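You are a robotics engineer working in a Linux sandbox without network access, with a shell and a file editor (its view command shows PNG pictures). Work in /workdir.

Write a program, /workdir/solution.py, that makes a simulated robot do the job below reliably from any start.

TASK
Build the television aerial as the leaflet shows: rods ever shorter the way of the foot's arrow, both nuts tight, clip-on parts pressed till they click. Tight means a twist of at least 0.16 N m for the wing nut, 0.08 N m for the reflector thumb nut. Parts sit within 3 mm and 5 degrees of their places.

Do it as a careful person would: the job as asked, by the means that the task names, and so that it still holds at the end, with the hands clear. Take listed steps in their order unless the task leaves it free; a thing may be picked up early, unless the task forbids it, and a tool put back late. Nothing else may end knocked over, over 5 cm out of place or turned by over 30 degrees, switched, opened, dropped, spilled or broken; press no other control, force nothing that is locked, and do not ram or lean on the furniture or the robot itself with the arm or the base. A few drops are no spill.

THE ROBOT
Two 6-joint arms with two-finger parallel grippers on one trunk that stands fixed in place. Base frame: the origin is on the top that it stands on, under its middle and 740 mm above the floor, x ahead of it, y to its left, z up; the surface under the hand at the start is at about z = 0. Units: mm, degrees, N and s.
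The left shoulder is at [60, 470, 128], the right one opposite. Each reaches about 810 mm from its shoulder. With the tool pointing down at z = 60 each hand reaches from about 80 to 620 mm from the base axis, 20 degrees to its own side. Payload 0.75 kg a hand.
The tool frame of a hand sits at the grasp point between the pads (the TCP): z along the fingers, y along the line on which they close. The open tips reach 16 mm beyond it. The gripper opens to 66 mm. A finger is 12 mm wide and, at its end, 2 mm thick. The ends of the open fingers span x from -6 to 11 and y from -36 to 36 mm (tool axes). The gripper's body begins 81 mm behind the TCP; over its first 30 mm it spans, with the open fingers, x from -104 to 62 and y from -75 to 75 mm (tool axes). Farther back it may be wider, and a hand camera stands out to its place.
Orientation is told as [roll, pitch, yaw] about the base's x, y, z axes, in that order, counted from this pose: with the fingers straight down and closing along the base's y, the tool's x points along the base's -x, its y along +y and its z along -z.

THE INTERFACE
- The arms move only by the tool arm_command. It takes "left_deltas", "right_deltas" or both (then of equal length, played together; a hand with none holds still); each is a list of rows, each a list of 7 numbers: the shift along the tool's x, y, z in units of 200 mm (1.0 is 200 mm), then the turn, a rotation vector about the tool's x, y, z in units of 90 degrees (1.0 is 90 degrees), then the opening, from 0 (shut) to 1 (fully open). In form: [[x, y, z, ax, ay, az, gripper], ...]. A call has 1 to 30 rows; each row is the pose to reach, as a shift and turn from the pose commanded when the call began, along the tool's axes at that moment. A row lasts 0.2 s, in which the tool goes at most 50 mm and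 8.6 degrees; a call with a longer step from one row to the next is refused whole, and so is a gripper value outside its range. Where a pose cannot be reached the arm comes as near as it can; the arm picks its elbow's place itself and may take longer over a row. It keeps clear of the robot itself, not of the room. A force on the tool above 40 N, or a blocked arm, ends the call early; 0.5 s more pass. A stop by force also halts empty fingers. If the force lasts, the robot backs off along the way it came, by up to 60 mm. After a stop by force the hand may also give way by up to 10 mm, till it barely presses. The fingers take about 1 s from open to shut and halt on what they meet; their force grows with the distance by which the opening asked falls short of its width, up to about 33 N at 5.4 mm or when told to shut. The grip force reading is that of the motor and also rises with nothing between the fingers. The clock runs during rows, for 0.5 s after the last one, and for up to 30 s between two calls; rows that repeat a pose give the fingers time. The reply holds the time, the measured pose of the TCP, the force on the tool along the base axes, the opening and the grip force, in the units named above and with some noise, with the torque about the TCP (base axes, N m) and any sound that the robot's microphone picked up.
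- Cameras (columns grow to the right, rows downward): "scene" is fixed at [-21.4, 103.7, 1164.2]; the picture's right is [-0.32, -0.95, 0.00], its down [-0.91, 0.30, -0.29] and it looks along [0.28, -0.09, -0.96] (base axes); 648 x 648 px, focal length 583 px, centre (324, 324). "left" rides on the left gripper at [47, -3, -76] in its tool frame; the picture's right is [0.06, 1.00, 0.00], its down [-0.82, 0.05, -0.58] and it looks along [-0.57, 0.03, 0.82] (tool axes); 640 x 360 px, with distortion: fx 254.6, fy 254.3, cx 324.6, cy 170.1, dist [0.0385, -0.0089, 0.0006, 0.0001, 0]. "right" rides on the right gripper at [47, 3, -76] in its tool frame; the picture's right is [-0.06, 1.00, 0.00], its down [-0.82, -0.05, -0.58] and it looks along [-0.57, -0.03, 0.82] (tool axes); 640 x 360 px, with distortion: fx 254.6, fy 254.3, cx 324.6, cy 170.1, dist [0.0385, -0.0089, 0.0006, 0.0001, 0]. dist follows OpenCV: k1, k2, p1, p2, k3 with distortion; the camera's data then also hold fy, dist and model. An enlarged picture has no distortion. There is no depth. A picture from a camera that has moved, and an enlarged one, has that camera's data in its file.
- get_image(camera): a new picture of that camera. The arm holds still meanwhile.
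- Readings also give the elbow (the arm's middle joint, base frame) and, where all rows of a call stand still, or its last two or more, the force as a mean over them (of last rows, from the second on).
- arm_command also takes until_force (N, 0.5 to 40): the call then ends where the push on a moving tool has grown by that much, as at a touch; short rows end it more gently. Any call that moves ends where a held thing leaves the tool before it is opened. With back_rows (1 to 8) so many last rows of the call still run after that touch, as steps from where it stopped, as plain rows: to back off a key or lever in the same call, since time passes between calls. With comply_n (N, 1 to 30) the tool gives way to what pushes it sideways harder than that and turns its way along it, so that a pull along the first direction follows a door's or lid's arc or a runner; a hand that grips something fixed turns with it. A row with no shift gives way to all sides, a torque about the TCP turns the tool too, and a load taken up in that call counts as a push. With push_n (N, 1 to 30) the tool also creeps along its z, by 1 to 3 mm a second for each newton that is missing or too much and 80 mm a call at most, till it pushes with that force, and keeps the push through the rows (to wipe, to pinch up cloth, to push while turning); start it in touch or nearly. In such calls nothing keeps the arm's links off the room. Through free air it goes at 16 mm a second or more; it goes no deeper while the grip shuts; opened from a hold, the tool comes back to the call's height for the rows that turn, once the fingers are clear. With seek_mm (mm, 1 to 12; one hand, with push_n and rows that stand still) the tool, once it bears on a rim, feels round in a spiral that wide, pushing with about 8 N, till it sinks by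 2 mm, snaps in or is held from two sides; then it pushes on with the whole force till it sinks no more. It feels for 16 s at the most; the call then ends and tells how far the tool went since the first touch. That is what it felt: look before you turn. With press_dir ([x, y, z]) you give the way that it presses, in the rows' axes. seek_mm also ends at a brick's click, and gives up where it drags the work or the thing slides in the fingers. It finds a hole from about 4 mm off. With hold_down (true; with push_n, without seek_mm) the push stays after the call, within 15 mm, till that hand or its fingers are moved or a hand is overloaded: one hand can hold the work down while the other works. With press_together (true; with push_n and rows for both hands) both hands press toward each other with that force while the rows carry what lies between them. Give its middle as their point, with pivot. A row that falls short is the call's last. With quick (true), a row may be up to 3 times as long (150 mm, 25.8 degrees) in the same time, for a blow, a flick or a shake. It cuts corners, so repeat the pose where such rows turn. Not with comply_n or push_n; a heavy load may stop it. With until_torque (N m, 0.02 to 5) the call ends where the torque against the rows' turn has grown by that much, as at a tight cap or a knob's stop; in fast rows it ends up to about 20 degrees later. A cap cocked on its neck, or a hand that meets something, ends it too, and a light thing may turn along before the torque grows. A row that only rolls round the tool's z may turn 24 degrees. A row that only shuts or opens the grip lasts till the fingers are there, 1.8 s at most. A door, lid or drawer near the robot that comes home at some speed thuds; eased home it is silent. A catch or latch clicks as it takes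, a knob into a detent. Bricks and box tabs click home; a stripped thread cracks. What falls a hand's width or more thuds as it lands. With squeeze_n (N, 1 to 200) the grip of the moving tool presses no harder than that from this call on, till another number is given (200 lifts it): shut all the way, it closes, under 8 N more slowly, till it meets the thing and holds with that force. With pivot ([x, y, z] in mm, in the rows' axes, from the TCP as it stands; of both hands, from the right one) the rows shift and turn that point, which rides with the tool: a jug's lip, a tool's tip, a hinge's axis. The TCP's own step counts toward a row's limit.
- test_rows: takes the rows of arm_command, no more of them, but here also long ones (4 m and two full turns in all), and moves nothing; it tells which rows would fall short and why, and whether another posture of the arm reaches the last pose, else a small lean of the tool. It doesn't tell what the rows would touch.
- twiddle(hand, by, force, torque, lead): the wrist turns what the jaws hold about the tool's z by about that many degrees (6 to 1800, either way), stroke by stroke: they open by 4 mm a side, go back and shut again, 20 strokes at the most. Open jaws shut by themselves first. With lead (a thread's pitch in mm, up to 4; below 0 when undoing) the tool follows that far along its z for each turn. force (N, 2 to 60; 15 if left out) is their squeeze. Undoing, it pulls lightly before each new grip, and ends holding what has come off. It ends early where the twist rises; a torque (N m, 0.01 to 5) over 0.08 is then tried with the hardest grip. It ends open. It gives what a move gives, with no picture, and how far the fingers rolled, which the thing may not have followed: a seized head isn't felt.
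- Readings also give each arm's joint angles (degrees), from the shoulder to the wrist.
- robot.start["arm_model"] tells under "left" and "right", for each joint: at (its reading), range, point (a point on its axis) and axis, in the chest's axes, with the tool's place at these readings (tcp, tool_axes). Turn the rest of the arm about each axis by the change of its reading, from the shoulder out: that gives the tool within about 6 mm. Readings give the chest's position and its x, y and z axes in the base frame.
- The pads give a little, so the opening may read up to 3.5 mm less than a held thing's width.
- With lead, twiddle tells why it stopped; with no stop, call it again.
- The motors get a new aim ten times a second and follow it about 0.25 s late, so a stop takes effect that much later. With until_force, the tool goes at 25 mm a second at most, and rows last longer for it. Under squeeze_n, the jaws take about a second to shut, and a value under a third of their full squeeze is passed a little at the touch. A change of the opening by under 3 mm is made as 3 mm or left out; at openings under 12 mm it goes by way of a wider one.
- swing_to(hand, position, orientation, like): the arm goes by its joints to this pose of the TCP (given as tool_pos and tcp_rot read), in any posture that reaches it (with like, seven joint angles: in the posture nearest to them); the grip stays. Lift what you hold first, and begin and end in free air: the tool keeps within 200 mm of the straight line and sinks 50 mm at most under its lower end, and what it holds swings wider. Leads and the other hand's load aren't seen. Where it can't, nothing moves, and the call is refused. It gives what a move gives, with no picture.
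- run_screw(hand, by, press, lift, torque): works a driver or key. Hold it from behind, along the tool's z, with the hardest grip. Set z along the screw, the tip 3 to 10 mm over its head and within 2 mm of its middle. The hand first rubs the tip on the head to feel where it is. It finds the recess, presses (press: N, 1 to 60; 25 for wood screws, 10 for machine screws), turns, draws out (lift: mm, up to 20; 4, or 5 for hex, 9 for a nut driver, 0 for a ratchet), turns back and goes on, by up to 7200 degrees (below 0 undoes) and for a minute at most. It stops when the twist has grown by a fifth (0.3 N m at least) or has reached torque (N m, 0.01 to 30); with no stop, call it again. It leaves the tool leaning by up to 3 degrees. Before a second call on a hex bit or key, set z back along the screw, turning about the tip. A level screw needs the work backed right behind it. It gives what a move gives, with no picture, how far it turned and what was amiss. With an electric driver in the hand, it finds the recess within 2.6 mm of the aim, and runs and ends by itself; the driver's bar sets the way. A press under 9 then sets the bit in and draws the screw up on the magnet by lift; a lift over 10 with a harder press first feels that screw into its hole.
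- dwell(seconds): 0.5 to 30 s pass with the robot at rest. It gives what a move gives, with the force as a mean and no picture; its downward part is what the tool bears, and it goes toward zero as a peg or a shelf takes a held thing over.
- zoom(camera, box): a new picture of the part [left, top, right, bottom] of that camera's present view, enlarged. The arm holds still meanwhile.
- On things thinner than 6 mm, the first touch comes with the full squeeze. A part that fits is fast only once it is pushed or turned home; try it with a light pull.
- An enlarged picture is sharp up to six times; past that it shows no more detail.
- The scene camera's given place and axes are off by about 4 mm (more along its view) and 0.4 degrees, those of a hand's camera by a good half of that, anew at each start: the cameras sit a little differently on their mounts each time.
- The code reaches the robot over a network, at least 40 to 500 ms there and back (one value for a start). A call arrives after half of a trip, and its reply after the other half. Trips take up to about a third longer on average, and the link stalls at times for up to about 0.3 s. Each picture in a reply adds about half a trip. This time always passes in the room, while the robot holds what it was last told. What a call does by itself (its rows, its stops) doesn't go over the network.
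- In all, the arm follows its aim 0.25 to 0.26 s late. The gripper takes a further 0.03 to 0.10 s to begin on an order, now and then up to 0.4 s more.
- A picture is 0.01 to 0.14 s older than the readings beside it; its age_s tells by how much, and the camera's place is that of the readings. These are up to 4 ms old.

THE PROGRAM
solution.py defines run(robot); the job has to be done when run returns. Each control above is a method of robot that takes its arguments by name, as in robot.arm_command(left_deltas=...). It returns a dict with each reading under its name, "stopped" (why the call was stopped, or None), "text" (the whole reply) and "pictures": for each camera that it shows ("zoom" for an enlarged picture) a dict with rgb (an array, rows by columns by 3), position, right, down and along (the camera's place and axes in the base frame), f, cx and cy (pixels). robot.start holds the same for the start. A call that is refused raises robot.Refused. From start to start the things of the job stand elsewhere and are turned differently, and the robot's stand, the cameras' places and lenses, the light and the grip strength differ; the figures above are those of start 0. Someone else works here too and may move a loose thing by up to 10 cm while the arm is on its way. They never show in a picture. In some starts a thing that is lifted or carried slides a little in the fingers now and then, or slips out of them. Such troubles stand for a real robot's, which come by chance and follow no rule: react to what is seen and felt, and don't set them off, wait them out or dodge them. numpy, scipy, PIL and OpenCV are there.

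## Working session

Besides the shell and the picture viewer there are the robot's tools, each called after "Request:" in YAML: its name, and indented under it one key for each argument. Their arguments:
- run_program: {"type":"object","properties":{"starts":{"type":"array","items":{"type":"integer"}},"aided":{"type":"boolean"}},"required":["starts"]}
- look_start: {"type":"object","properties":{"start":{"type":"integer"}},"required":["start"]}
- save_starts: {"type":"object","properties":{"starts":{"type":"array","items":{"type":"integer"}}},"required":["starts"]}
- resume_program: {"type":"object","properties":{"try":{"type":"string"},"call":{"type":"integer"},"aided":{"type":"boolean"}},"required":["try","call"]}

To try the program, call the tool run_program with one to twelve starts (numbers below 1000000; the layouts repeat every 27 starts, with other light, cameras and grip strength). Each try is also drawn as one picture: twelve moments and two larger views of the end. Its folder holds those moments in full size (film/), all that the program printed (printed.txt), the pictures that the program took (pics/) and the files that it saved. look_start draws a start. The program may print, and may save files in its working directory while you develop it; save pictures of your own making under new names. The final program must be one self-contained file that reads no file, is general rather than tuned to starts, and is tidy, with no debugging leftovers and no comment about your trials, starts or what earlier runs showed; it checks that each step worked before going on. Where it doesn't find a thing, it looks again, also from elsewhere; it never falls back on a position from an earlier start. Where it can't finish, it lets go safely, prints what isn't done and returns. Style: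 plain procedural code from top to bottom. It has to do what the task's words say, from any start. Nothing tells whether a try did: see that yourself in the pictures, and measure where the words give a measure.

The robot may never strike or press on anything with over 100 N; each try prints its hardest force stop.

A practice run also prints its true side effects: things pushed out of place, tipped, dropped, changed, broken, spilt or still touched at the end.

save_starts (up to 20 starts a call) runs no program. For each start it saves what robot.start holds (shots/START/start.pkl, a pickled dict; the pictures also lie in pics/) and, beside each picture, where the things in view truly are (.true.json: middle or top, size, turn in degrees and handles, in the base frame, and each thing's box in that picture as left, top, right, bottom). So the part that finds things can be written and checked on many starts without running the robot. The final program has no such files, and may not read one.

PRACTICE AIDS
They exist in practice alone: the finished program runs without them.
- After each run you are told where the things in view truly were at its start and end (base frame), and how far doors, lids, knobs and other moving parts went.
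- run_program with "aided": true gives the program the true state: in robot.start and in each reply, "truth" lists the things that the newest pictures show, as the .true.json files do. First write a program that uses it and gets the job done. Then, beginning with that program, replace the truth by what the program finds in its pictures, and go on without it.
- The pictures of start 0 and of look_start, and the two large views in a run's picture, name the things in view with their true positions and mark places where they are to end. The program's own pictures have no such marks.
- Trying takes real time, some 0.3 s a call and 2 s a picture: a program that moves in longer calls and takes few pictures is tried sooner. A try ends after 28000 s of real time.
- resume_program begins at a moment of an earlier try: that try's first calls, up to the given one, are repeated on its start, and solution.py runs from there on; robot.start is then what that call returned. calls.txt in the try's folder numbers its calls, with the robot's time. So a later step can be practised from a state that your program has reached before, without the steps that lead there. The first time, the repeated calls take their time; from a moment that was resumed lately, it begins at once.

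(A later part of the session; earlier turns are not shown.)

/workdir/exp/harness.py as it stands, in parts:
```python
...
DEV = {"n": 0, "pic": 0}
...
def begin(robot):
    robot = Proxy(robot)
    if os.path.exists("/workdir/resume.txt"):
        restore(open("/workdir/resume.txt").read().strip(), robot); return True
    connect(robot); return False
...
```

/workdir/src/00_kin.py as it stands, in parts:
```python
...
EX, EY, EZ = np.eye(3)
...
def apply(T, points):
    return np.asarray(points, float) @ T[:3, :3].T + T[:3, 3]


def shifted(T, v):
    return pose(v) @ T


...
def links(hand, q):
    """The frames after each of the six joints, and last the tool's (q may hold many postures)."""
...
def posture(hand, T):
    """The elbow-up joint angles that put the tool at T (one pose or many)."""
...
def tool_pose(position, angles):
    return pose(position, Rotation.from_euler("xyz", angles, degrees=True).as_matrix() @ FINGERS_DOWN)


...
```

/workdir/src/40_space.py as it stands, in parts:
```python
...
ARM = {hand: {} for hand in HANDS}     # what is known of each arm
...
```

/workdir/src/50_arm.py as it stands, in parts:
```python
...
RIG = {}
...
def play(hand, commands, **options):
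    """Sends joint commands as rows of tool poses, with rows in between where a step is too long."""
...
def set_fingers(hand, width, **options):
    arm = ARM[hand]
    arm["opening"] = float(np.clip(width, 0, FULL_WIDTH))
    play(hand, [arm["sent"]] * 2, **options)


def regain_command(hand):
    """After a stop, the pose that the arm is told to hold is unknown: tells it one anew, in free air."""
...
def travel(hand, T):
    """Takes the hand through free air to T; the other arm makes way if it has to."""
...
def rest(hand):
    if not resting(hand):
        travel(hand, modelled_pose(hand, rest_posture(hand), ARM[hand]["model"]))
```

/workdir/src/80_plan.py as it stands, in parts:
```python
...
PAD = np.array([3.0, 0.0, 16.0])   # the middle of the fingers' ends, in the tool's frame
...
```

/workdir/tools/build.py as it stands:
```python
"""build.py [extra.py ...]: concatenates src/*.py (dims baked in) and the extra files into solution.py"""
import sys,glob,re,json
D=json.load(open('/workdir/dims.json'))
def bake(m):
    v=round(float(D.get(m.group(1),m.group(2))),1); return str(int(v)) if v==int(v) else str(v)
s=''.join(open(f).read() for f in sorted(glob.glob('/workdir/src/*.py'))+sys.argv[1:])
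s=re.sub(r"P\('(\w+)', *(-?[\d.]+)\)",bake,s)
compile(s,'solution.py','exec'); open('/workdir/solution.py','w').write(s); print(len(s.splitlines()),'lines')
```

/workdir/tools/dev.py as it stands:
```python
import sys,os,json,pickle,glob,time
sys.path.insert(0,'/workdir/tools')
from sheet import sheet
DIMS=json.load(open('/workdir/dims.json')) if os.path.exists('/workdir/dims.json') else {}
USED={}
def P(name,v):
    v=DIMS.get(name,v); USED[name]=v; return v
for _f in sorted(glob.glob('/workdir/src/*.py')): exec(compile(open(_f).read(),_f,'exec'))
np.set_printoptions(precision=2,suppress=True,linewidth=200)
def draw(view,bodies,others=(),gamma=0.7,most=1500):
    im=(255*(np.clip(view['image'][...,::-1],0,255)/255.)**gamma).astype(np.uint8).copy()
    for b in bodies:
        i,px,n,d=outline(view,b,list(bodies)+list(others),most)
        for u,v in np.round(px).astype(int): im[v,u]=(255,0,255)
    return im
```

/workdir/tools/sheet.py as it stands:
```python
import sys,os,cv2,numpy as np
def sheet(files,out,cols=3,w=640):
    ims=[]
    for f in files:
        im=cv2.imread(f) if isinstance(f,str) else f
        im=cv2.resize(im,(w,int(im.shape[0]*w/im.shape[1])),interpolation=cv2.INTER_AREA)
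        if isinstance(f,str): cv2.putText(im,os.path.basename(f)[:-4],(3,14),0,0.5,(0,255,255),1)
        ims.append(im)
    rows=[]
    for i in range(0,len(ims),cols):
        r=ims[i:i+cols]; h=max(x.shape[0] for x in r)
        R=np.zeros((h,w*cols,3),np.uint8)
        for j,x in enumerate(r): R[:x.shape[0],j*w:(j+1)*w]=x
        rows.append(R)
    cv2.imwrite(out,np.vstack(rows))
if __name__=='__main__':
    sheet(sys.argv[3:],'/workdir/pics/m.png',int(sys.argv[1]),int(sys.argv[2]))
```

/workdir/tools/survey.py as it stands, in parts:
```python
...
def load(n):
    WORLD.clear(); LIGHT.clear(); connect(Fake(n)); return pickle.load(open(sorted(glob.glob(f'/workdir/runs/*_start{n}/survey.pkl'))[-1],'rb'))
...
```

```bash
cd /workdir && cat > exp/t2.py <<'E'
def run(robot):
    begin(robot); hand='left'; arm=ARM[hand]; D=[]
    regain_command('right'); rest('right')
    def go(tag,cmd,rows=2):
        play(hand,[cmd]*rows); r=RIG['reply']; D.append((tag,cmd.copy(),arm['q'].copy(),arm['force'].copy(),arm['torque'].copy(),r['clock'],r['left_joint angles']))
    T=tool_pose((235,100,90),(0,0,-90)); travel(hand,T); set_fingers(hand,0); base=arm['sent'].copy()
    for size in (0.001,0.05,0.3,2):
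        for i in range(14): go(f'z{size}',posture(hand,shifted(links(hand,base)[-1],EZ*size*(i%2))))
    for i in range(14): go('roll',base+[0,0,0,0,0,3*(i%2)])
    T=links(hand,base)[-1]
    try:
        for i in range(70):
            T=shifted(T,-EZ*(4 if arm['T'][2,3]>36 else 2.5)); go('down',posture(hand,T))
            if arm['force'][2]>24: break
        c=arm['sent'].copy()
        for j in (0,3,4,5):
            for s in (0.5,1,0.5,0,-0.5,-1,-0.5,0):
                d=np.zeros(6); d[j]=s*(1,0,0,3,1,3)[j]; go(f'j{j}',c+d)
        for i in range(12):
            T=shifted(T,EZ*5); go('up',posture(hand,T))
    except Trouble as e: print(e)
    pickle.dump(D,open('d.pkl','wb'))
    print(DEV['text'])
E
python3 tools/build.py exp/harness.py exp/t2.py
```

```text
2037 lines
```

Request:
run_program:
  starts: [0]

```text
start 0: the program ran to its end; ended at 150 s after 143 calls; force stops 0; side effects: none; picture: runs/015_start0/film.png
truly, at the start (base frame, mm): aerial boom middle [103.0, -77.0, 12.0], turned -95.0 degrees; boom clamp middle [158.0, -344.0, 10.0], turned 174.0 degrees; reflector grid middle [411.0, 456.0, 58.0], turned 97.0 degrees; balun board middle [400.0, 285.0, 24.0], turned -90.0 degrees; aerial mast middle [151.0, 312.0, 15.0], turned 7.0 degrees; wing nut middle [229.0, -373.0, 15.0], turned 19.0 degrees; red aerial rod middle [385.0, -330.0, 21.0], turned -90.0 degrees; orange aerial rod middle [385.0, -225.0, 21.0], turned -90.0 degrees; yellow aerial rod middle [385.0, -400.0, 21.0], turned -90.0 degrees; green aerial rod middle [385.0, -295.0, 21.0], turned -90.0 degrees; blue aerial rod middle [385.0, -365.0, 21.0], turned -90.0 degrees; white aerial rod middle [385.0, -260.0, 21.0], turned -90.0 degrees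; reflector thumb nut middle [177.0, -306.0, 15.0], turned -132.0 degrees; dipole loop middle [360.0, 350.0, 26.0], turned -90.0 degrees; grey dipole lid middle [298.0, 257.0, 13.0], turned -127.0 degrees; red dust cap middle [469.0, 307.0, 17.0], turned 77.0 degrees
truly, at the end (base frame, mm): aerial boom middle [103.0, -77.0, 12.0], turned -95.0 degrees; boom clamp middle [158.0, -344.0, 10.0], turned 174.0 degrees; reflector grid middle [411.0, 456.0, 58.0], turned 97.0 degrees; balun board middle [400.0, 285.0, 24.0], turned -90.0 degrees; aerial mast middle [151.0, 312.0, 15.0], turned 7.0 degrees; wing nut middle [229.0, -373.0, 15.0], turned 19.0 degrees; red aerial rod middle [385.0, -330.0, 21.0], turned -90.0 degrees; orange aerial rod middle [385.0, -225.0, 21.0], turned -90.0 degrees; yellow aerial rod middle [385.0, -400.0, 21.0], turned -90.0 degrees; green aerial rod middle [385.0, -295.0, 21.0], turned -90.0 degrees; blue aerial rod middle [385.0, -365.0, 21.0], turned -90.0 degrees; white aerial rod middle [385.0, -260.0, 21.0], turned -90.0 degrees; reflector thumb nut middle [177.0, -306.0, 15.0], turned -132.0 degrees; dipole loop middle [360.0, 350.0, 26.0], turned -90.0 degrees; grey dipole lid middle [298.0, 257.0, 13.0], turned -127.0 degrees; red dust cap middle [469.0, 307.0, 17.0], turned 77.0 degrees
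clock: 150.3
left_tool_pos: [232.9, 103.2, 58.6]
left_tcp_rot: [-0.5, 0.6, -90.5]
left_wrist_force: [-0.3, -0.8, -2.3]
left_ft_torque: [-0.11, -0.06, 0.0]
left_grip_width: 0.0
left_gripper_force: 23.3
left_joint angles: [64.7, 16.7, 0.0, 101.2, 0.1, 63.0, -25.8]
left_elbow: [121.0, 341.0, 398.2]
right_tool_pos: [212.8, -491.9, 245.4]
right_tcp_rot: [0.1, -5.8, -8.0]
right_wrist_force: [-0.3, -0.8, 0.9]
right_ft_torque: [0.0, -0.02, 0.02]
right_grip_width: 65.9
right_gripper_force: 0.0
right_joint angles: [-8.3, -42.9, 0.0, 122.2, 0.1, 94.9, -0.4]
right_elbow: [-99.0, -446.8, 388.0]
left joints allow a turn about the tool's z of: [150.0, -200.0]
chest position: [0.1, -0.1, 127.8]
chest axes: [[1.0, 0.0, 0.0], [0.0, 1.0, 0.0], [0.0, 0.0, 1.0]]
```

```bash
cd /workdir && cat > /tmp/b.py <<'E'
import sys; sys.path.insert(0,'/workdir/tools')
from dev import *
D=pickle.load(open(sorted(glob.glob('runs/*_start0/d.pkl'))[-1],'rb'))
for tag in ('z0.001','z0.05','z0.3','z2','roll'):
    S=[d for d in D if d[0]==tag][2:]
    Pp=np.array([links('left',d[2])[-1][:3,3] for d in S]); Q=np.array([d[2] for d in S]); F=np.array([d[3] for d in S]); JA=np.array([d[6] for d in S])
    print(tag,np.diff(Pp,axis=0).std(0)/1.41,np.diff(Q,axis=0).std(0)/1.41,np.diff(JA,axis=0).std(0)/1.41,F.std(0))
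def jac(q):
    T=links('left',q)[-1]; J=[]
    for j in range(6):
        d=np.zeros(6); d[j]=0.01; U=links('left',q+d)[-1]; J.append((apply(U,PAD)-apply(T,PAD))/np.radians(0.01)/1000)
    return np.array(J)
for d in [d for d in D if d[0][0] in 'dju'][12:]:
    A,B=links('left',d[1])[-1],links('left',d[2])[-1]
    print(d[0],'%.1f'%A[2,3],apply(B,PAD).round(1),(d[2]-d[1]).round(2),d[3].round(1),(jac(d[2])@d[3]).round(2))
E
python3 /tmp/b.py
```

```text
z0.001 [0.03 0.06 0.03] [0.01 0.02 0.03 0.02 0.03 0.02] [0.   0.03 0.   0.   0.   0.02 0.  ] [0.22 0.18 0.22]
z0.05 [0.05 0.04 0.04] [0.01 0.02 0.02 0.01 0.03 0.01] [0.02 0.02 0.   0.   0.   0.   0.  ] [0.15 0.23 0.13]
z0.3 [0.04 0.07 0.09] [0.01 0.01 0.02 0.01 0.02 0.01] [0.03 0.02 0.   0.02 0.   0.02 0.  ] [0.52 1.21 0.8 ]
z2 [0.1  0.24 0.1 ] [0.02 0.02 0.03 0.03 0.1  0.03] [0.   0.   0.   0.02 0.   0.11 0.  ] [0.69 1.39 1.03]
roll [0.33 0.28 0.11] [0.02 0.02 0.03 0.09 0.11 1.85] [0.03 0.   0.   0.   0.07 0.12 1.87] [0.74 1.14 0.5 ]
down 46.6 [234.9 101.6  27.8] [-0.04  0.39  0.   -0.02  0.16  0.07] [0.4 0.  1.2] [-0.15 -0.51 -0.37 -0.07 -0.04 -0.  ]
down 42.6 [234.8 102.4  24.4] [-0.08  0.21  0.15 -0.02  0.19 -0.07] [ 0.  -1.3  2.3] [ 0.23 -1.06 -1.03  0.1  -0.26 -0.  ]
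down 38.6 [234.8 102.5  21.1] [-0.09  0.13  0.12 -0.02  0.3   0.03] [-0.2 -0.3  2. ] [ 0.13 -0.83 -0.58  0.05 -0.04  0.  ]
down 34.6 [235.  101.8  17.1] [-0.07  0.25 -0.07 -0.02  0.37 -0.06] [-1.  -0.1  2. ] [ 0.39 -0.78 -0.38  0.17  0.07  0.  ]
down 32.1 [235.1 102.   13.9] [-0.09  0.3   0.01 -0.02  0.24 -0.08] [-0.6 -0.4  2.3] [ 0.29 -0.95 -0.62  0.13 -0.02  0.  ]
down 29.6 [235.4 101.8  11.6] [-0.14  0.4  -0.2   0.04  0.49 -0.16] [-0.4 -0.7  1.1] [ 0.27 -0.5  -0.45  0.12 -0.1   0.  ]
down 27.1 [235.4 101.1   9.3] [-0.08  0.41 -0.26 -0.02  0.4  -0.07] [ 0.8 -0.2  1.3] [-0.26 -0.59 -0.53 -0.12 -0.11 -0.  ]
down 24.6 [235.5 101.6   7.2] [-0.12  0.31 -0.18 -0.02  0.43 -0.11] [ 0.1 -0.8  4.5] [ 0.1  -1.93 -1.42  0.04 -0.17 -0.  ]
down 22.1 [235.5 101.6   7.2] [-0.12  0.04 -0.33 -0.02  0.84 -0.11] [-0.3  1.5 12.2] [-0.15 -4.8  -2.48 -0.08  0.31  0.  ]
down 19.6 [235.7 101.6   7.1] [-0.14 -0.34 -0.26 -0.02  0.93 -0.12] [-2.4  4.  17.1] [ 0.18 -6.42 -2.51  0.07  0.98  0.01]
down 17.1 [235.7 101.6   7. ] [-0.16 -0.65 -0.32  0.03  1.21 -0.17] [-2.5  4.1 19.7] [ 0.2  -7.46 -3.11  0.07  0.99  0.01]
down 14.6 [235.7 101.6   7. ] [-0.14 -0.99 -0.34 -0.03  1.44 -0.11] [-3.9  6.2 24.2] [ 0.35 -9.   -3.29  0.13  1.51  0.01]
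j0 14.6 [235.7 101.6   7. ] [-0.64 -0.99 -0.34 -0.03  1.44 -0.11] [-2.3  7.1 24.1] [-0.4  -8.94 -3.22 -0.19  1.54  0.01]
j0 14.6 [235.6 101.6   6.9] [-1.08 -1.01 -0.28 -0.14  1.36  0.01] [-1.8  9.  26.3] [-0.92 -9.66 -3.19 -0.42  1.86  0.  ]
j0 14.6 [235.6 101.6   7. ] [-0.53 -1.04 -0.25 -0.25  1.32  0.12] [-1.7  8.8 25.5] [-0.92 -9.36 -3.08 -0.43  1.81  0.  ]
j0 14.6 [235.6 101.6   7. ] [-0.06 -1.11 -0.15 -0.2   1.19  0.06] [-3.9  7.2 27.4] [  0.17 -10.19  -3.76   0.05   1.68   0.01]
j0 14.6 [235.8 101.6   7. ] [ 0.45 -1.17 -0.04 -0.26  1.01  0.11] [-4.9  6.3 26.9] [  0.7  -10.04  -3.79   0.27   1.59   0.01]
j0 14.6 [235.8 101.7   7.1] [ 0.71 -1.19 -0.03  0.3   1.01 -0.46] [-8.  10.3 27.7] [ 1.14 -9.77 -2.09  0.49  2.65  0.02]
j0 14.6 [235.8 101.7   7.1] [ 0.25 -1.22  0.01  0.19  0.95 -0.35] [-6.3  9.8 25.8] [ 0.6  -9.13 -2.07  0.25  2.4   0.02]
j0 14.6 [235.7 101.6   7. ] [-0.12 -1.2   0.   -0.09  0.95 -0.05] [-5.1 10.2 24.4] [ 0.09 -8.58 -1.77  0.02  2.37  0.01]
j3 14.7 [235.8 101.5   7.2] [-0.53 -1.18 -0.07 -0.65  1.04 -0.71] [-2.7 10.7 25.3] [-0.89 -9.03 -2.23 -0.37  2.24  0.01]
j3 14.8 [236.  101.    7.2] [-1.06 -1.15 -0.1  -0.91  0.97 -0.67] [-1.7 12.1 23.9] [-1.5  -8.37 -1.58 -0.61  2.4   0.01]
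j3 14.7 [236.  101.2   7.1] [-0.9  -1.18 -0.03  0.19  0.88 -0.18] [-2.6  9.4 24.5] [-0.7  -8.85 -2.51 -0.26  1.97  0.01]
j3 14.6 [235.7 101.4   7.2] [-0.21 -1.19 -0.05  0.17  0.99  0.2 ] [-5.6 10.9 24.2] [ 0.15 -8.4  -1.4   0.06  2.55  0.02]
j3 14.7 [235.5 101.5   7. ] [ 0.33 -1.22  0.04  0.48  0.9   0.33] [-7.   7.5 28.5] [  1.26 -10.45  -3.44   0.49   1.99   0.02]
j3 14.8 [235.6 101.6   6.8] [ 0.71 -1.19  0.08  1.02  0.87 -0.14] [-7.7  7.7 25.9] [ 1.48 -9.33 -2.61  0.56  2.09  0.02]
j3 14.7 [235.5 101.5   6.9] [ 0.56 -1.17  0.01 -0.09  0.95 -0.51] [-7.3 10.9 23.2] [ 0.78 -7.9  -0.87  0.3   2.71  0.02]
j3 14.6 [235.7 101.5   6.8] [ 0.15 -1.11 -0.09 -0.67  1.04 -0.56] [-5.4 11.4 24.3] [-0.01 -8.39 -1.28 -0.03  2.64  0.02]
j4 14.6 [236.  101.2   7.2] [-0.13 -1.15 -0.12 -0.07  0.52 -0.78] [-3.7  8.2 22.7] [-0.08 -8.19 -2.28 -0.05  1.86  0.01]
j4 14.6 [236.  101.2   7.2] [-0.11 -1.1  -0.2  -0.12  0.14 -0.73] [-2.7  5.1 20.4] [ 0.1  -7.64 -2.93  0.02  1.18  0.01]
j4 14.6 [236.  101.2   7.2] [-0.11 -1.1  -0.2  -0.12  0.64 -0.73] [-2.2  5.5 25.9] [-0.16 -9.87 -4.26 -0.09  1.19  0.01]
j4 14.6 [236.  101.2   7.3] [-0.13 -1.29  0.09 -0.07  0.72 -0.78] [-3.4  7.1 26.7] [ 0.   -9.96 -3.73 -0.02  1.58  0.01]
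j4 14.7 [236.  101.2   7.3] [-0.13 -1.29  0.09 -0.07  1.22 -0.78] [-5.8 11.9 27.6] [ 0.05 -9.68 -1.9   0.    2.73  0.02]
j4 14.7 [236.1 101.2   7.3] [-0.15 -1.28  0.08 -0.07  1.73 -0.69] [-6.7 14.7 27.2] [-0.12 -9.17 -0.68 -0.06  3.36  0.02]
j4 14.7 [236.1 101.2   7.3] [-0.15 -1.28  0.08 -0.07  1.23 -0.69] [-5.9 11.4 27.2] [ 0.17 -9.57 -1.96  0.06  2.64  0.02]
j4 14.6 [236.1 101.2   7.3] [-0.19 -1.26  0.04  0.04  0.79 -0.8 ] [-4.9 10.  22.2] [ 0.05 -7.73 -1.34  0.01  2.31  0.01]
j5 14.6 [236.2 101.2   7.3] [-0.2  -1.25  0.02  0.    0.8  -1.29] [-3.9  7.7 25.2] [ 0.08 -9.26 -3.06  0.02  1.75  0.01]
j5 14.6 [236.3 101.2   7.3] [-0.19 -1.23 -0.   -0.07  0.81 -0.84] [-4.2  9.5 22.1] [-0.13 -7.78 -1.6  -0.07  2.15  0.01]
j5 14.6 [236.3 101.2   7.3] [-0.19 -1.23 -0.   -0.07  0.81  0.66] [-4.   9.9 22.8] [-0.27 -8.03 -1.67 -0.13  2.2   0.01]
j5 14.6 [236.2 101.2   7.3] [-0.12 -1.21 -0.04 -0.18  0.87  0.9 ] [-4.1  6.7 25.7] [ 0.33 -9.56 -3.5   0.12  1.58  0.01]
j5 14.6 [236.1 101.    7.3] [-0.24 -1.2  -0.05  0.16  0.87  0.48] [-3.7  6.9 25.6] [ 0.15 -9.52 -3.47  0.05  1.58  0.01]
j5 14.6 [236.  101.    7.3] [-0.12 -1.22 -0.03 -0.08  0.86  1.24] [-4.1  8.1 22.9] [ 0.09 -8.27 -2.31  0.02  1.86  0.01]
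j5 14.6 [236.  101.    7.3] [-0.18 -1.24  0.01  0.09  0.8  -0.42] [-4.2  7.9 25.7] [ 0.16 -9.43 -3.07  0.06  1.82  0.01]
j5 14.6 [236.1 101.    7.3] [-0.11 -1.21 -0.04 -0.13  0.87 -0.63] [-3.6  7.8 25.7] [-0.04 -9.47 -3.2  -0.04  1.75  0.01]
up 19.6 [236.2 101.    7.3] [-0.19 -0.69  0.27  0.04 -0.   -0.7 ] [-1.6  3.4 14.3] [-0.01 -5.39 -2.17 -0.01  0.75  0.  ]
up 24.6 [236.1 100.9   7.4] [-0.15 -0.12  0.46 -0.02 -0.68 -0.63] [-0.4  1.8  5.4] [-0.17 -1.99 -0.68 -0.08  0.37  0.  ]
up 29.6 [234.  104.1   7. ] [-0.15  0.48  0.72  0.15 -0.47 -0.54] [-0.4  1.4  0.8] [-0.1  -0.15  0.35 -0.04  0.31  0.  ]
up 34.6 [233.2 105.8   7.3] [-0.14  0.97  0.99  0.11 -0.7  -0.5 ] [-0.3 -0.5 -0.7] [ 0.2   0.24  0.05  0.09 -0.07  0.  ]
up 39.6 [232.2 107.7   8.6] [-0.11  1.44  1.07  0.06 -0.48 -0.34] [ 0.3  0.2 -2.5] [-0.14  1.01  0.63 -0.06 -0.   -0.  ]
up 44.6 [232.4 107.2  13. ] [-0.12  1.64  0.88  0.12 -0.36 -0.38] [ 0.3 -0.3 -3.6] [-0.06  1.4   0.74 -0.02 -0.11 -0.  ]
up 49.6 [232.5 107.1  17.9] [-0.13  1.64  0.9   0.12 -0.37 -0.39] [ 1.2 -0.7 -3.3] [-0.31  1.2   0.39 -0.14 -0.27 -0.  ]
up 54.6 [232.6 107.1  22.1] [-0.14  1.69  0.99  0.11 -0.51 -0.4 ] [-0.1 -1.5 -2.8] [ 0.3   0.99  0.21  0.14 -0.3   0.  ]
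up 59.6 [232.7 106.2  27.2] [-0.1   1.78  0.82  0.12 -0.43 -0.26] [ 0.7 -1.1 -3.3] [-0.06  1.2   0.36 -0.03 -0.3  -0.  ]
up 64.6 [232.6 106.2  33.6] [-0.09  1.6   0.78  0.11 -0.21 -0.34] [-0.3 -1.4 -3.1] [ 0.35  1.14  0.38  0.17 -0.26  0.  ]
up 69.6 [232.7 106.3  38. ] [-0.11  1.61  0.88  0.11 -0.33 -0.36] [-0.6 -0.6 -3. ] [ 0.32  1.18  0.67  0.16 -0.08  0.  ]
up 74.6 [232.8 106.4  42.6] [-0.17  1.63  0.94  0.21 -0.36 -0.46] [-0.3 -0.8 -2.3] [ 0.25  0.88  0.39  0.12 -0.14  0.  ]
```

```bash
cd /workdir && cat > /tmp/b.py <<'E'
import sys; sys.path.insert(0,'/workdir/tools')
from dev import *
D=pickle.load(open(sorted(glob.glob('runs/*_start0/d.pkl'))[-1],'rb'))
for tag in ('z0.3','z2','roll','down'):
    for d in [d for d in D if d[0]==tag][:12]:
        print(tag,(d[2]-d[1]).round(2),d[3].round(1),d[4].round(2))
E
python3 /tmp/b.py; cat exp/settle.py | head -60; ls runs/008_start1 runs/009_start1 runs/010_start9
```

```text
z0.3 [-0.01  1.02  0.18  0.05  0.15 -0.03] [ 0.5 -1.  -0.4] [-0.05 -0.01 -0.01]
z0.3 [-0.    1.03  0.23  0.05  0.1  -0.02] [ 0.8 -1.7  0.2] [-0.03 -0.02 -0.03]
z0.3 [-0.    1.01  0.19  0.05  0.15 -0.02] [ 0.5 -2.  -0.4] [ 0.   -0.04 -0.02]
z0.3 [-0.01  1.01  0.24  0.05  0.11 -0.03] [ 0.8  0.  -1.5] [-0.08 -0.03  0.  ]
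z0.3 [-0.01  0.99  0.21  0.05  0.16 -0.03] [-0.1 -0.8  0.3] [0.01 0.07 0.03]
z0.3 [-0.01  1.    0.23  0.05  0.13 -0.03] [-0.5  0.8 -1.9] [-0.1  -0.04  0.  ]
z0.3 [-0.    0.99  0.16  0.05  0.2  -0.02] [ 0.7 -1.3  0.4] [0.02 0.05 0.  ]
z0.3 [-0.    1.01  0.2   0.05  0.15 -0.02] [ 0.8 -2.6 -0.4] [0.05 0.03 0.  ]
z0.3 [-0.01  0.98  0.2   0.05  0.18 -0.03] [ 1.4 -2.3  0.2] [0.04 0.01 0.01]
z0.3 [-0.01  0.99  0.25  0.05  0.12 -0.03] [ 0.8 -1.8  0.1] [ 0.1   0.03 -0.01]
z0.3 [-0.01  0.97  0.22  0.05  0.17 -0.03] [ 1.1 -2.5  0. ] [ 0.02  0.04 -0.03]
z0.3 [0.01 1.   0.28 0.   0.17 0.01] [ 1.3 -3.4  0.9] [0.1  0.05 0.02]
z2 [0.01 0.94 0.35 0.   0.16 0.01] [ 0.4 -1.  -0.2] [-0.04 -0.02  0.01]
z2 [ 0.02  1.04  0.59  0.   -0.18  0.02] [ 0.6  0.2 -1.4] [-0.1  -0.06  0.02]
z2 [0.02 0.9  0.37 0.   0.19 0.02] [-0.4 -1.5  0. ] [ 0.04 -0.03 -0.01]
z2 [-0.02  1.    0.55  0.05  0.04 -0.04] [-0.6 -0.7 -1.9] [-0.16 -0.06  0.02]
z2 [-0.03  0.87  0.28  0.05  0.43 -0.05] [ 0.3  0.3 -0.6] [0.06 0.02 0.02]
z2 [-0.03  1.01  0.49  0.05  0.08 -0.05] [ 1.7 -3.3  0.2] [0.08 0.07 0.02]
z2 [ 0.03  0.83  0.38 -0.05  0.11  0.05] [ 0.3 -1.3  0.6] [ 0.14  0.07 -0.02]
z2 [ 0.03  0.96  0.58 -0.05 -0.22  0.05] [ 0.  0. -2.] [-0.1  -0.03  0.  ]
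z2 [ 0.03  0.84  0.34 -0.05  0.13  0.05] [-0.2  0.5 -1. ] [ 0.05 -0.01  0.  ]
z2 [ 0.03  0.99  0.52 -0.05  0.03  0.05] [-0.9  2.4 -1.9] [-0.08 -0.07 -0.01]
z2 [0.   0.81 0.33 0.   0.31 0.  ] [-0.8  0.6  0.1] [0.1  0.07 0.  ]
z2 [ 0.    0.94  0.53  0.   -0.02  0.  ] [-0.4  0.  -2.3] [-0.13 -0.06  0.01]
roll [ 0.02  0.85  0.21 -0.05  0.26  0.04] [-1.1  0.2  0.6] [ 0.11  0.06 -0.04]
roll [ 0.    0.82  0.24  0.02  0.08 -0.01] [ 0.6 -0.5 -0.1] [0.09 0.08 0.  ]
roll [ 0.03  0.82  0.34 -0.1   0.03  0.07] [-0.6  1.2 -1.3] [-0.11 -0.11 -0.04]
roll [-0.01  0.83  0.32 -0.03 -0.15 -0.1 ] [ 1.7 -2.1  0.2] [0.09 0.09 0.  ]
roll [ 0.01  0.87  0.29 -0.16 -0.1   0.47] [ 1.2 -1.6  0.5] [0.04 0.05 0.02]
roll [-0.    0.85  0.31  0.07 -0.12 -0.43] [ 0.3 -0.8 -0.3] [ 0.03 -0.03 -0.04]
roll [ 0.02  0.84  0.32 -0.16 -0.11  0.28] [ 0.  -0.1 -0.1] [-0.02 -0.02  0.  ]
roll [0.04 0.85 0.25 0.04 0.26 0.02] [0.3 1.2 0.1] [0.07 0.09 0.03]
roll [0.03 0.87 0.22 0.05 0.27 0.11] [ 0.1 -1.  -0.1] [ 0.12  0.05 -0.02]
roll [ 0.02  0.82  0.27  0.08  0.17 -0.11] [-0.2 -1.4  0.4] [ 0.11  0.11 -0.02]
roll [0.02 0.83 0.3  0.04 0.01 0.2 ] [-0.2 -1.6  0.6] [0.1  0.07 0.01]
roll [ 0.01  0.83  0.36  0.08  0.07 -0.42] [-1.2  1.  -0.3] [-0.12 -0.01 -0.01]
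down [-0.06  0.58 -0.11  0.03  0.22  0.03] [-0.2 -0.7  2.2] [0.11 0.01 0.  ]
down [ 0.    0.28  0.14 -0.02  0.13  0.11] [0.5 0.1 1.7] [ 0.15 -0.01  0.  ]
down [-0.    0.18  0.25 -0.02  0.13  0.21] [-0.1  0.   2.5] [ 0.12  0.04 -0.04]
down [-0.02  0.47 -0.18  0.03  0.4   0.06] [-0.9  0.8  0.5] [0.13 0.06 0.03]
down [ 0.    0.49 -0.11 -0.02  0.17  0.12] [-0.2 -0.2  1.3] [ 0.14  0.04 -0.05]
down [-0.02  0.43 -0.27 -0.02  0.39  0.1 ] [ 0.2 -0.6  1.1] [ 0.12  0.01 -0.01]
down [-0.04  0.28 -0.08 -0.02  0.36  0.07] [-0.8 -1.5  1.8] [ 0.13  0.05 -0.01]
down [-0.03  0.4  -0.04 -0.02  0.19  0.09] [ 0.7 -0.2  1.9] [0.12 0.   0.  ]
down [-0.03  0.36 -0.09 -0.02  0.29  0.09] [-0.1  0.1  1.5] [0.11 0.03 0.  ]
down [-0.01  0.4  -0.04 -0.02  0.19  0.1 ] [-0.3 -0.1  1.9] [0.16 0.03 0.02]
down [-0.01  0.35 -0.18 -0.02  0.38  0.1 ] [ 1.  -0.1  1.7] [ 0.18  0.04 -0.01]
down [-0.07  0.46 -0.26 -0.02  0.35  0.05] [-0.4 -0.2  2.3] [0.11 0.02 0.  ]

import pickle
def run(robot):
    np.set_printoptions(precision=2,suppress=True,linewidth=200)
    R={}; sent={}; log=[]
    def keep(r): R.update(r); return r
    def read(h): return tool_pose(R[h+'_tool_pos'],R[h+'_tcp_rot'])
    def sw(h,T):
        q=posture(h,T); sent[h]=T
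        return keep(robot.swing_to(hand=h,position=T[:3,3].tolist(),orientation=tool_angles(T).tolist(),like=[q[0],q[1],0,q[2],q[3],q[4],q[5]]))
    def play(h,qs,**kw):
        Ts=links(h,np.array(qs))[-1]; rows=[]
        for T in Ts:
            D=inv(sent[h])@T; rows.append([*(D[:3,3]/200),*(rotvec(D)/(np.pi/2)),1.0])
        keep(robot.arm_command(**{h+'_deltas':rows},**kw)); sent[h]=Ts[-1]
        e=posture(h,read(h))-qs[-1]; log.append((h,np.array(qs),dict(R))); return e
    h='right'; rng=np.random.default_rng(1)
    T0=tool_pose([370,-300,150],[0,0,0]); sw(h,T0)
    d=np.array([.15,.55,.35,.1,.1,.15]); mid=np.array([0,.55,.5,0,.1,0])
    def J(q):
        F=links(h,q); p=F[-1][:3,3]; ax=[F[i][:3,a] for i,a in enumerate((2,1,1,2,1,2))]
        return np.array([np.r_[np.cross(ax[i],p-F[i][:3,3])*np.pi/180,ax[i]] for i in range(6)]).T
    out={}
    for trial in range(8):
      for mode in ('cart','joint','wrist','soft'):
        T=shifted(T0,rng.uniform(-15,15,3)); q=posture(h,T); top=posture(h,shifted(T,[0,0,15])); s=np.sign(q-top)*(abs(q-top)>.3)
        play(h,[top-mid]*2+[top+(q-top)*t-mid+s*d for t in(.4,.8,1,1)])
        errs=[]
        for it in range(7):
            E=np.r_[T[:3,3]-read(h)[:3,3],np.degrees(rotvec(T@inv(read(h))))]; errs.append(E)
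            if it==6: break
            qc=posture(h,sent[h]); qr=posture(h,read(h))
            if mode=='cart': new=posture(h,shifted(sent[h],E[:3]*[1,1,.5]))
            elif mode=='joint':
                dq=q-qr; edge=qr-mid+np.sign(dq)*d*.7
                new=np.where(abs(dq)>.05,np.where(dq>0,np.maximum(edge,qc),np.minimum(edge,qc))+dq*.8,qc)
            elif mode=='wrist':
                new=qc.copy(); new[3:5]+=np.linalg.solve(J(qr)[:2,3:5],E[:2])
            else:
                W=np.array([1,1,.3,.5,.5,.5]); A=J(qr)*W[:,None]; cost=np.array([2,6,4,.5,.5,.3])
                new=qc+np.linalg.solve(A.T@A+np.diag(cost**2),A.T@(E*W))
            play(h,[new]*2)
        out.setdefault(mode,[]).append(errs)
    for m,e in out.items():
        e=np.array(e); print(m,'lat rms',np.sqrt((e[:,:,:2]**2).sum(2).mean(0)),'z',np.sqrt((e[:,:,2]**2).mean(0)),'tilt',np.sqrt((e[:,-1,3:]**2).mean(0)))
        print(np.linalg.norm(e[:,:,:2],axis=2))
runs/008_start1:
calls.txt
film
film.png
log.pkl
pics
printed.txt
solution.py

runs/009_start1:
calls.txt
film
film.png
pics
printed.txt
solution.py

runs/010_start9:
calls.txt
film
film.png
pics
printed.txt
solution.py
```

```bash
cd /workdir; ls; wc -l src/*.py exp/*.py tools/*.py; cat src/00_kin.py src/10_solids.py
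```

```text
cal005.pkl
dims.json
exp
pics
runs
shots
solution.py
src
start0
tools
   125 src/00_kin.py
    98 src/10_solids.py
   160 src/20_parts.py
   214 src/30_vision.py
    91 src/40_space.py
   256 src/50_arm.py
    93 src/60_look.py
   312 src/70_find.py
   149 src/75_survey.py
   176 src/80_plan.py
   163 src/85_measure.py
    97 src/88_handle.py
    16 exp/collect.py
    80 exp/harness.py
    46 exp/settle.py
    28 exp/t1.py
    23 exp/t2.py
    40 tools/ba.py
     8 tools/build.py
    15 tools/dev.py
    52 tools/fit005.py
    26 tools/mock.py
    18 tools/ortho.py
    17 tools/sheet.py
    12 tools/start1.py
    29 tools/survey.py
  2344 total
import itertools
import cv2
import numpy as np
from scipy.optimize import least_squares
from scipy.spatial import cKDTree
from scipy.spatial.transform import Rotation

# ---------------------------------------------------------------- poses (4 x 4, mm)

EX, EY, EZ = np.eye(3)


def unit(v):
    v = np.asarray(v, float)
    return v / max(np.linalg.norm(v), 1e-12)


def rot(axis, degrees):
    return cv2.Rodrigues(unit(axis) * np.radians(degrees))[0]


def rotvec(R):
    return Rotation.from_matrix(R[:3, :3]).as_rotvec()


def pose(p=(0, 0, 0), R=None):
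    T = np.eye(4)
    T[:3, 3] = p
    if R is not None:
        T[:3, :3] = R
    return T


def inv(T):
    return pose(-T[:3, :3].T @ T[:3, 3], T[:3, :3].T)


def apply(T, points):
    return np.asarray(points, float) @ T[:3, :3].T + T[:3, 3]


def shifted(T, v):
    return pose(v) @ T


def frame(p, y, z):
    """The pose at p with this z axis and a y axis as near to y as can be."""
    z = unit(z)
    x = unit(np.cross(y, z))
    return pose(p, np.column_stack([x, np.cross(z, x), z]))


def gap(A, B):
    """Distance (mm) and angle (degrees) between two poses."""
    cosine = (np.trace(A[:3, :3].T @ B[:3, :3]) - 1) / 2
    return np.linalg.norm(A[:3, 3] - B[:3, 3]), np.degrees(np.arccos(np.clip(cosine, -1, 1)))


def between(A, B, t):
    turn = cv2.Rodrigues(t * rotvec(A[:3, :3].T @ B[:3, :3]))[0]
    return pose(A[:3, 3] + t * (B[:3, 3] - A[:3, 3]), A[:3, :3] @ turn)


# ---------------------------------------------------------------- arm kinematics

HANDS = ("left", "right")
OTHER = {"left": "right", "right": "left"}
SIDE = {"left": -1, "right": 1}
SHOULDER = {"left": np.array([60.0, 470.0, 127.8]), "right": np.array([60.0, -470.0, 127.8])}
UPPER_ARM, FOREARM, WRIST_TO_TCP = np.array([60.0, 0.0, 300.0]), 300.0, 199.8
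JOINT_RANGE = np.array([[-120, 130], [-70, 68], [22, 165], [-110, 110], [8, 123], [-171, 171]], float)
FINGERS_DOWN = np.diag([-1.0, 1.0, -1.0])


def joint_turn(axis, degrees):
    """Turns about the y (1) or z (2) axis, for any array of angles."""
    i, j = (axis + 1) % 3, (axis + 2) % 3
    T = np.zeros(np.shape(degrees) + (4, 4))
    T[..., 3, 3] = T[..., axis, axis] = 1
    T[..., i, i] = T[..., j, j] = np.cos(np.radians(degrees))
    T[..., j, i] = np.sin(np.radians(degrees))
    T[..., i, j] = -T[..., j, i]
    return T


def links(hand, q):
    """The frames after each of the six joints, and last the tool's (q may hold many postures)."""
    s, q = SIDE[hand], np.asarray(q, float)
    steps = ((SHOULDER[hand], 2, s), (0, 1, 1), (UPPER_ARM, 1, 1), (EZ * FOREARM, 2, s), (0, 1, 1), (0, 2, s))
    T, out = np.eye(4), []
    for joint, (offset, axis, sign) in enumerate(steps):
        T = T @ pose(offset) @ joint_turn(axis, sign * q[..., joint])
        out.append(T)
    return out + [T @ pose(EZ * WRIST_TO_TCP)]


def posture(hand, T):
    """The elbow-up joint angles that put the tool at T (one pose or many)."""
    w = T[..., :3, 3] - WRIST_TO_TCP * T[..., :3, 2] - SHOULDER[hand]
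    upper, reach = np.linalg.norm(UPPER_ARM), np.linalg.norm(w, axis=-1)
    crank = np.degrees(np.arctan2(UPPER_ARM[0], UPPER_ARM[2]))
    bend = np.degrees(np.arccos(np.clip((reach ** 2 - upper ** 2 - FOREARM ** 2) / (2 * upper * FOREARM), -1, 1)))
    rise = np.degrees(np.arccos(np.clip((reach ** 2 + upper ** 2 - FOREARM ** 2) / (2 * upper * reach), -1, 1)))
    q1 = np.degrees(np.arctan2(w[..., 1], w[..., 0]))
    q2 = np.degrees(np.arctan2(np.hypot(w[..., 0], w[..., 1]), w[..., 2])) - rise - crank
    q3 = bend + crank
    W = joint_turn(1, -q2 - q3) @ joint_turn(2, -q1) @ T
    q4 = np.degrees(np.arctan2(W[..., 1, 2], W[..., 0, 2]))
    q5 = np.degrees(np.arccos(np.clip(W[..., 2, 2], -1, 1)))
    q6 = np.degrees(np.arctan2(W[..., 2, 1], -W[..., 2, 0]))
    return np.stack([SIDE[hand] * q1, q2, q3, SIDE[hand] * q4, q5, SIDE[hand] * q6], -1)


def joint_room(q):
    """How many degrees the posture keeps from the ends of the working range."""
    return np.minimum(q - JOINT_RANGE[:, 0], JOINT_RANGE[:, 1] - q).min(-1)


def tool_pose(position, angles):
    return pose(position, Rotation.from_euler("xyz", angles, degrees=True).as_matrix() @ FINGERS_DOWN)


def tool_angles(T):
    return Rotation.from_matrix(T[:3, :3] @ FINGERS_DOWN).as_euler("xyz", degrees=True)


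# ---------------------------------------------------------------- shapes: unions of convex solids

def loft(a, b, colour, smooth=False, caps=True):
    """The convex solid between two polygons with matching corners."""
    a, b = np.array(a, float), np.array(b, float)
    centre, n = np.vstack([a, b]).mean(0), len(a)
    a2, b2 = np.roll(a, -1, 0), np.roll(b, -1, 0)
    normals = np.vstack([np.cross(b2 - a, b - a2), np.cross(a, a2).sum(0), np.cross(b, b2).sum(0)])
    on = np.vstack([(a + b + a2 + b2) / 4, a.mean(0), b.mean(0)])
    normals *= np.sign(np.sum(normals * (on - centre), 1))[:, None] / np.linalg.norm(normals, axis=1)[:, None]
    edges = [(a[i], b[i], normals[i], normals[(i - 1) % n], smooth) for i in range(n)]
    if caps:
        edges += [(a[i], a2[i], normals[i], normals[n], False) for i in range(n)]
        edges += [(b[i], b2[i], normals[i], normals[n + 1], False) for i in range(n)]
    return {"planes": np.column_stack([normals, np.sum(normals * on, 1)]), "edges": edges,
            "corners": np.vstack([a, b]), "colour": colour, "size": np.linalg.norm(np.vstack([a, b]) - centre, axis=1).max()}


def prism(outline, axis, low, high, colour):
    """An outline in the other two axes, drawn out along axis 0, 1 or 2."""
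    return loft(np.insert(np.array(outline, float), axis, low, 1),
                np.insert(np.array(outline, float), axis, high, 1), colour)


def span(size):
    return (-size / 2, size / 2) if np.isscalar(size) else size


def block(x, y, z, colour):
    """A box; each extent is a centred size or a (low, high) pair."""
    (x0, x1), (y0, y1) = span(x), span(y)
    return prism([(x0, y0), (x1, y0), (x1, y1), (x0, y1)], 2, *span(z), colour)


def circle(centre, axis, diameter, sides):
    u = unit(np.cross(axis, EY if abs(unit(axis)[1]) < 0.9 else EX))
    angles = np.arange(sides)[:, None] * 2 * np.pi / sides
    return np.array(centre) + diameter / 2 * (np.cos(angles) * u + np.sin(angles) * np.cross(unit(axis), u))


def tube(p, q, diameter, colour, end=None, sides=16, caps=True):
    axis = np.subtract(q, p)
    return loft(circle(p, axis, diameter, sides), circle(q, axis, end or diameter, sides), colour, sides > 6, caps)


def post(x, z0, z1, diameter, colour, end=None, sides=20):
    return tube((x, 0, z0), (x, 0, z1), diameter, colour, end, sides)


def mark(outline, normal):
    """A closed line drawn on a face."""
    outline, normal = np.array(outline, float), np.array(normal, float)
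    return {"edges": [(p, q, normal, normal, False) for p, q in zip(outline, np.roll(outline, -1, 0))]}


def hole(x, z, diameter, facing=1):
    return mark(circle((x, 0, z), EZ, diameter, 16), EZ * facing)


def mirrored(make):
    return [piece for s in (1, -1) for piece in make(s)]


def depth_outside(shape, points):
    """For each point, about how far it lies outside each solid (below zero: inside)."""
    planes = shape["planes"]
    return np.maximum.reduceat(points @ planes[:, :3].T - planes[:, 3], shape["first"], axis=1)


def make_shape(pieces, step=0.7):
    """Joins solids and marks and samples their edges; seams in a flush face are no edges."""
    solids = [s for s in pieces if "planes" in s]
    edges = [(*e, s.get("colour")) for s in pieces for e in s["edges"]]
    shape = {"solids": solids, "planes": np.vstack([s["planes"] for s in solids]),
             "first": np.cumsum([0] + [len(s["planes"]) for s in solids[:-1]]),
             "corners": np.vstack([s["corners"] for s in solids])}
    p, q, na, nb, smooth, colour = (np.array(column) for column in zip(*edges))
    counts = np.maximum(1, np.round(np.linalg.norm(q - p, axis=1) / step).astype(int))
    index = np.repeat(np.arange(len(edges)), counts)
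    share = np.concatenate([(np.arange(n) + 0.5) / n for n in counts])
    points = p[index] + share[:, None] * (q - p)[index]

    def covered(offsets):
        chunks = np.array_split(points + offsets[index], 1 + len(points) // 2000)
        return np.concatenate([depth_outside(shape, c).min(1) < 0 for c in chunks])

    past_a, past_b = covered(0.1 * na - 0.05 * nb), covered(0.1 * nb - 0.05 * na)
    real = np.where(covered(0.1 * (na + nb)), past_a != past_b, ~past_a & ~past_b)
    index, share, points = index[real], share[real], points[real]
    along = (q - p) / np.linalg.norm(q - p, axis=1)[:, None]
    shape.update(points=points, along=along[index], na=na[index], nb=nb[index], smooth=smooth[index],
                 colour=colour[index], edge=index, share=share, ends=(p, q))
    shape["probes"] = points[np.unique(np.round(points / 3.0), axis=0, return_index=True)[1]]
    shape["low"], shape["high"] = shape["corners"].min(0), shape["corners"].max(0)
    shape["centre"] = (shape["low"] + shape["high"]) / 2
    shape["radius"] = np.linalg.norm(shape["corners"] - shape["centre"], axis=1).max()
    return shape
```

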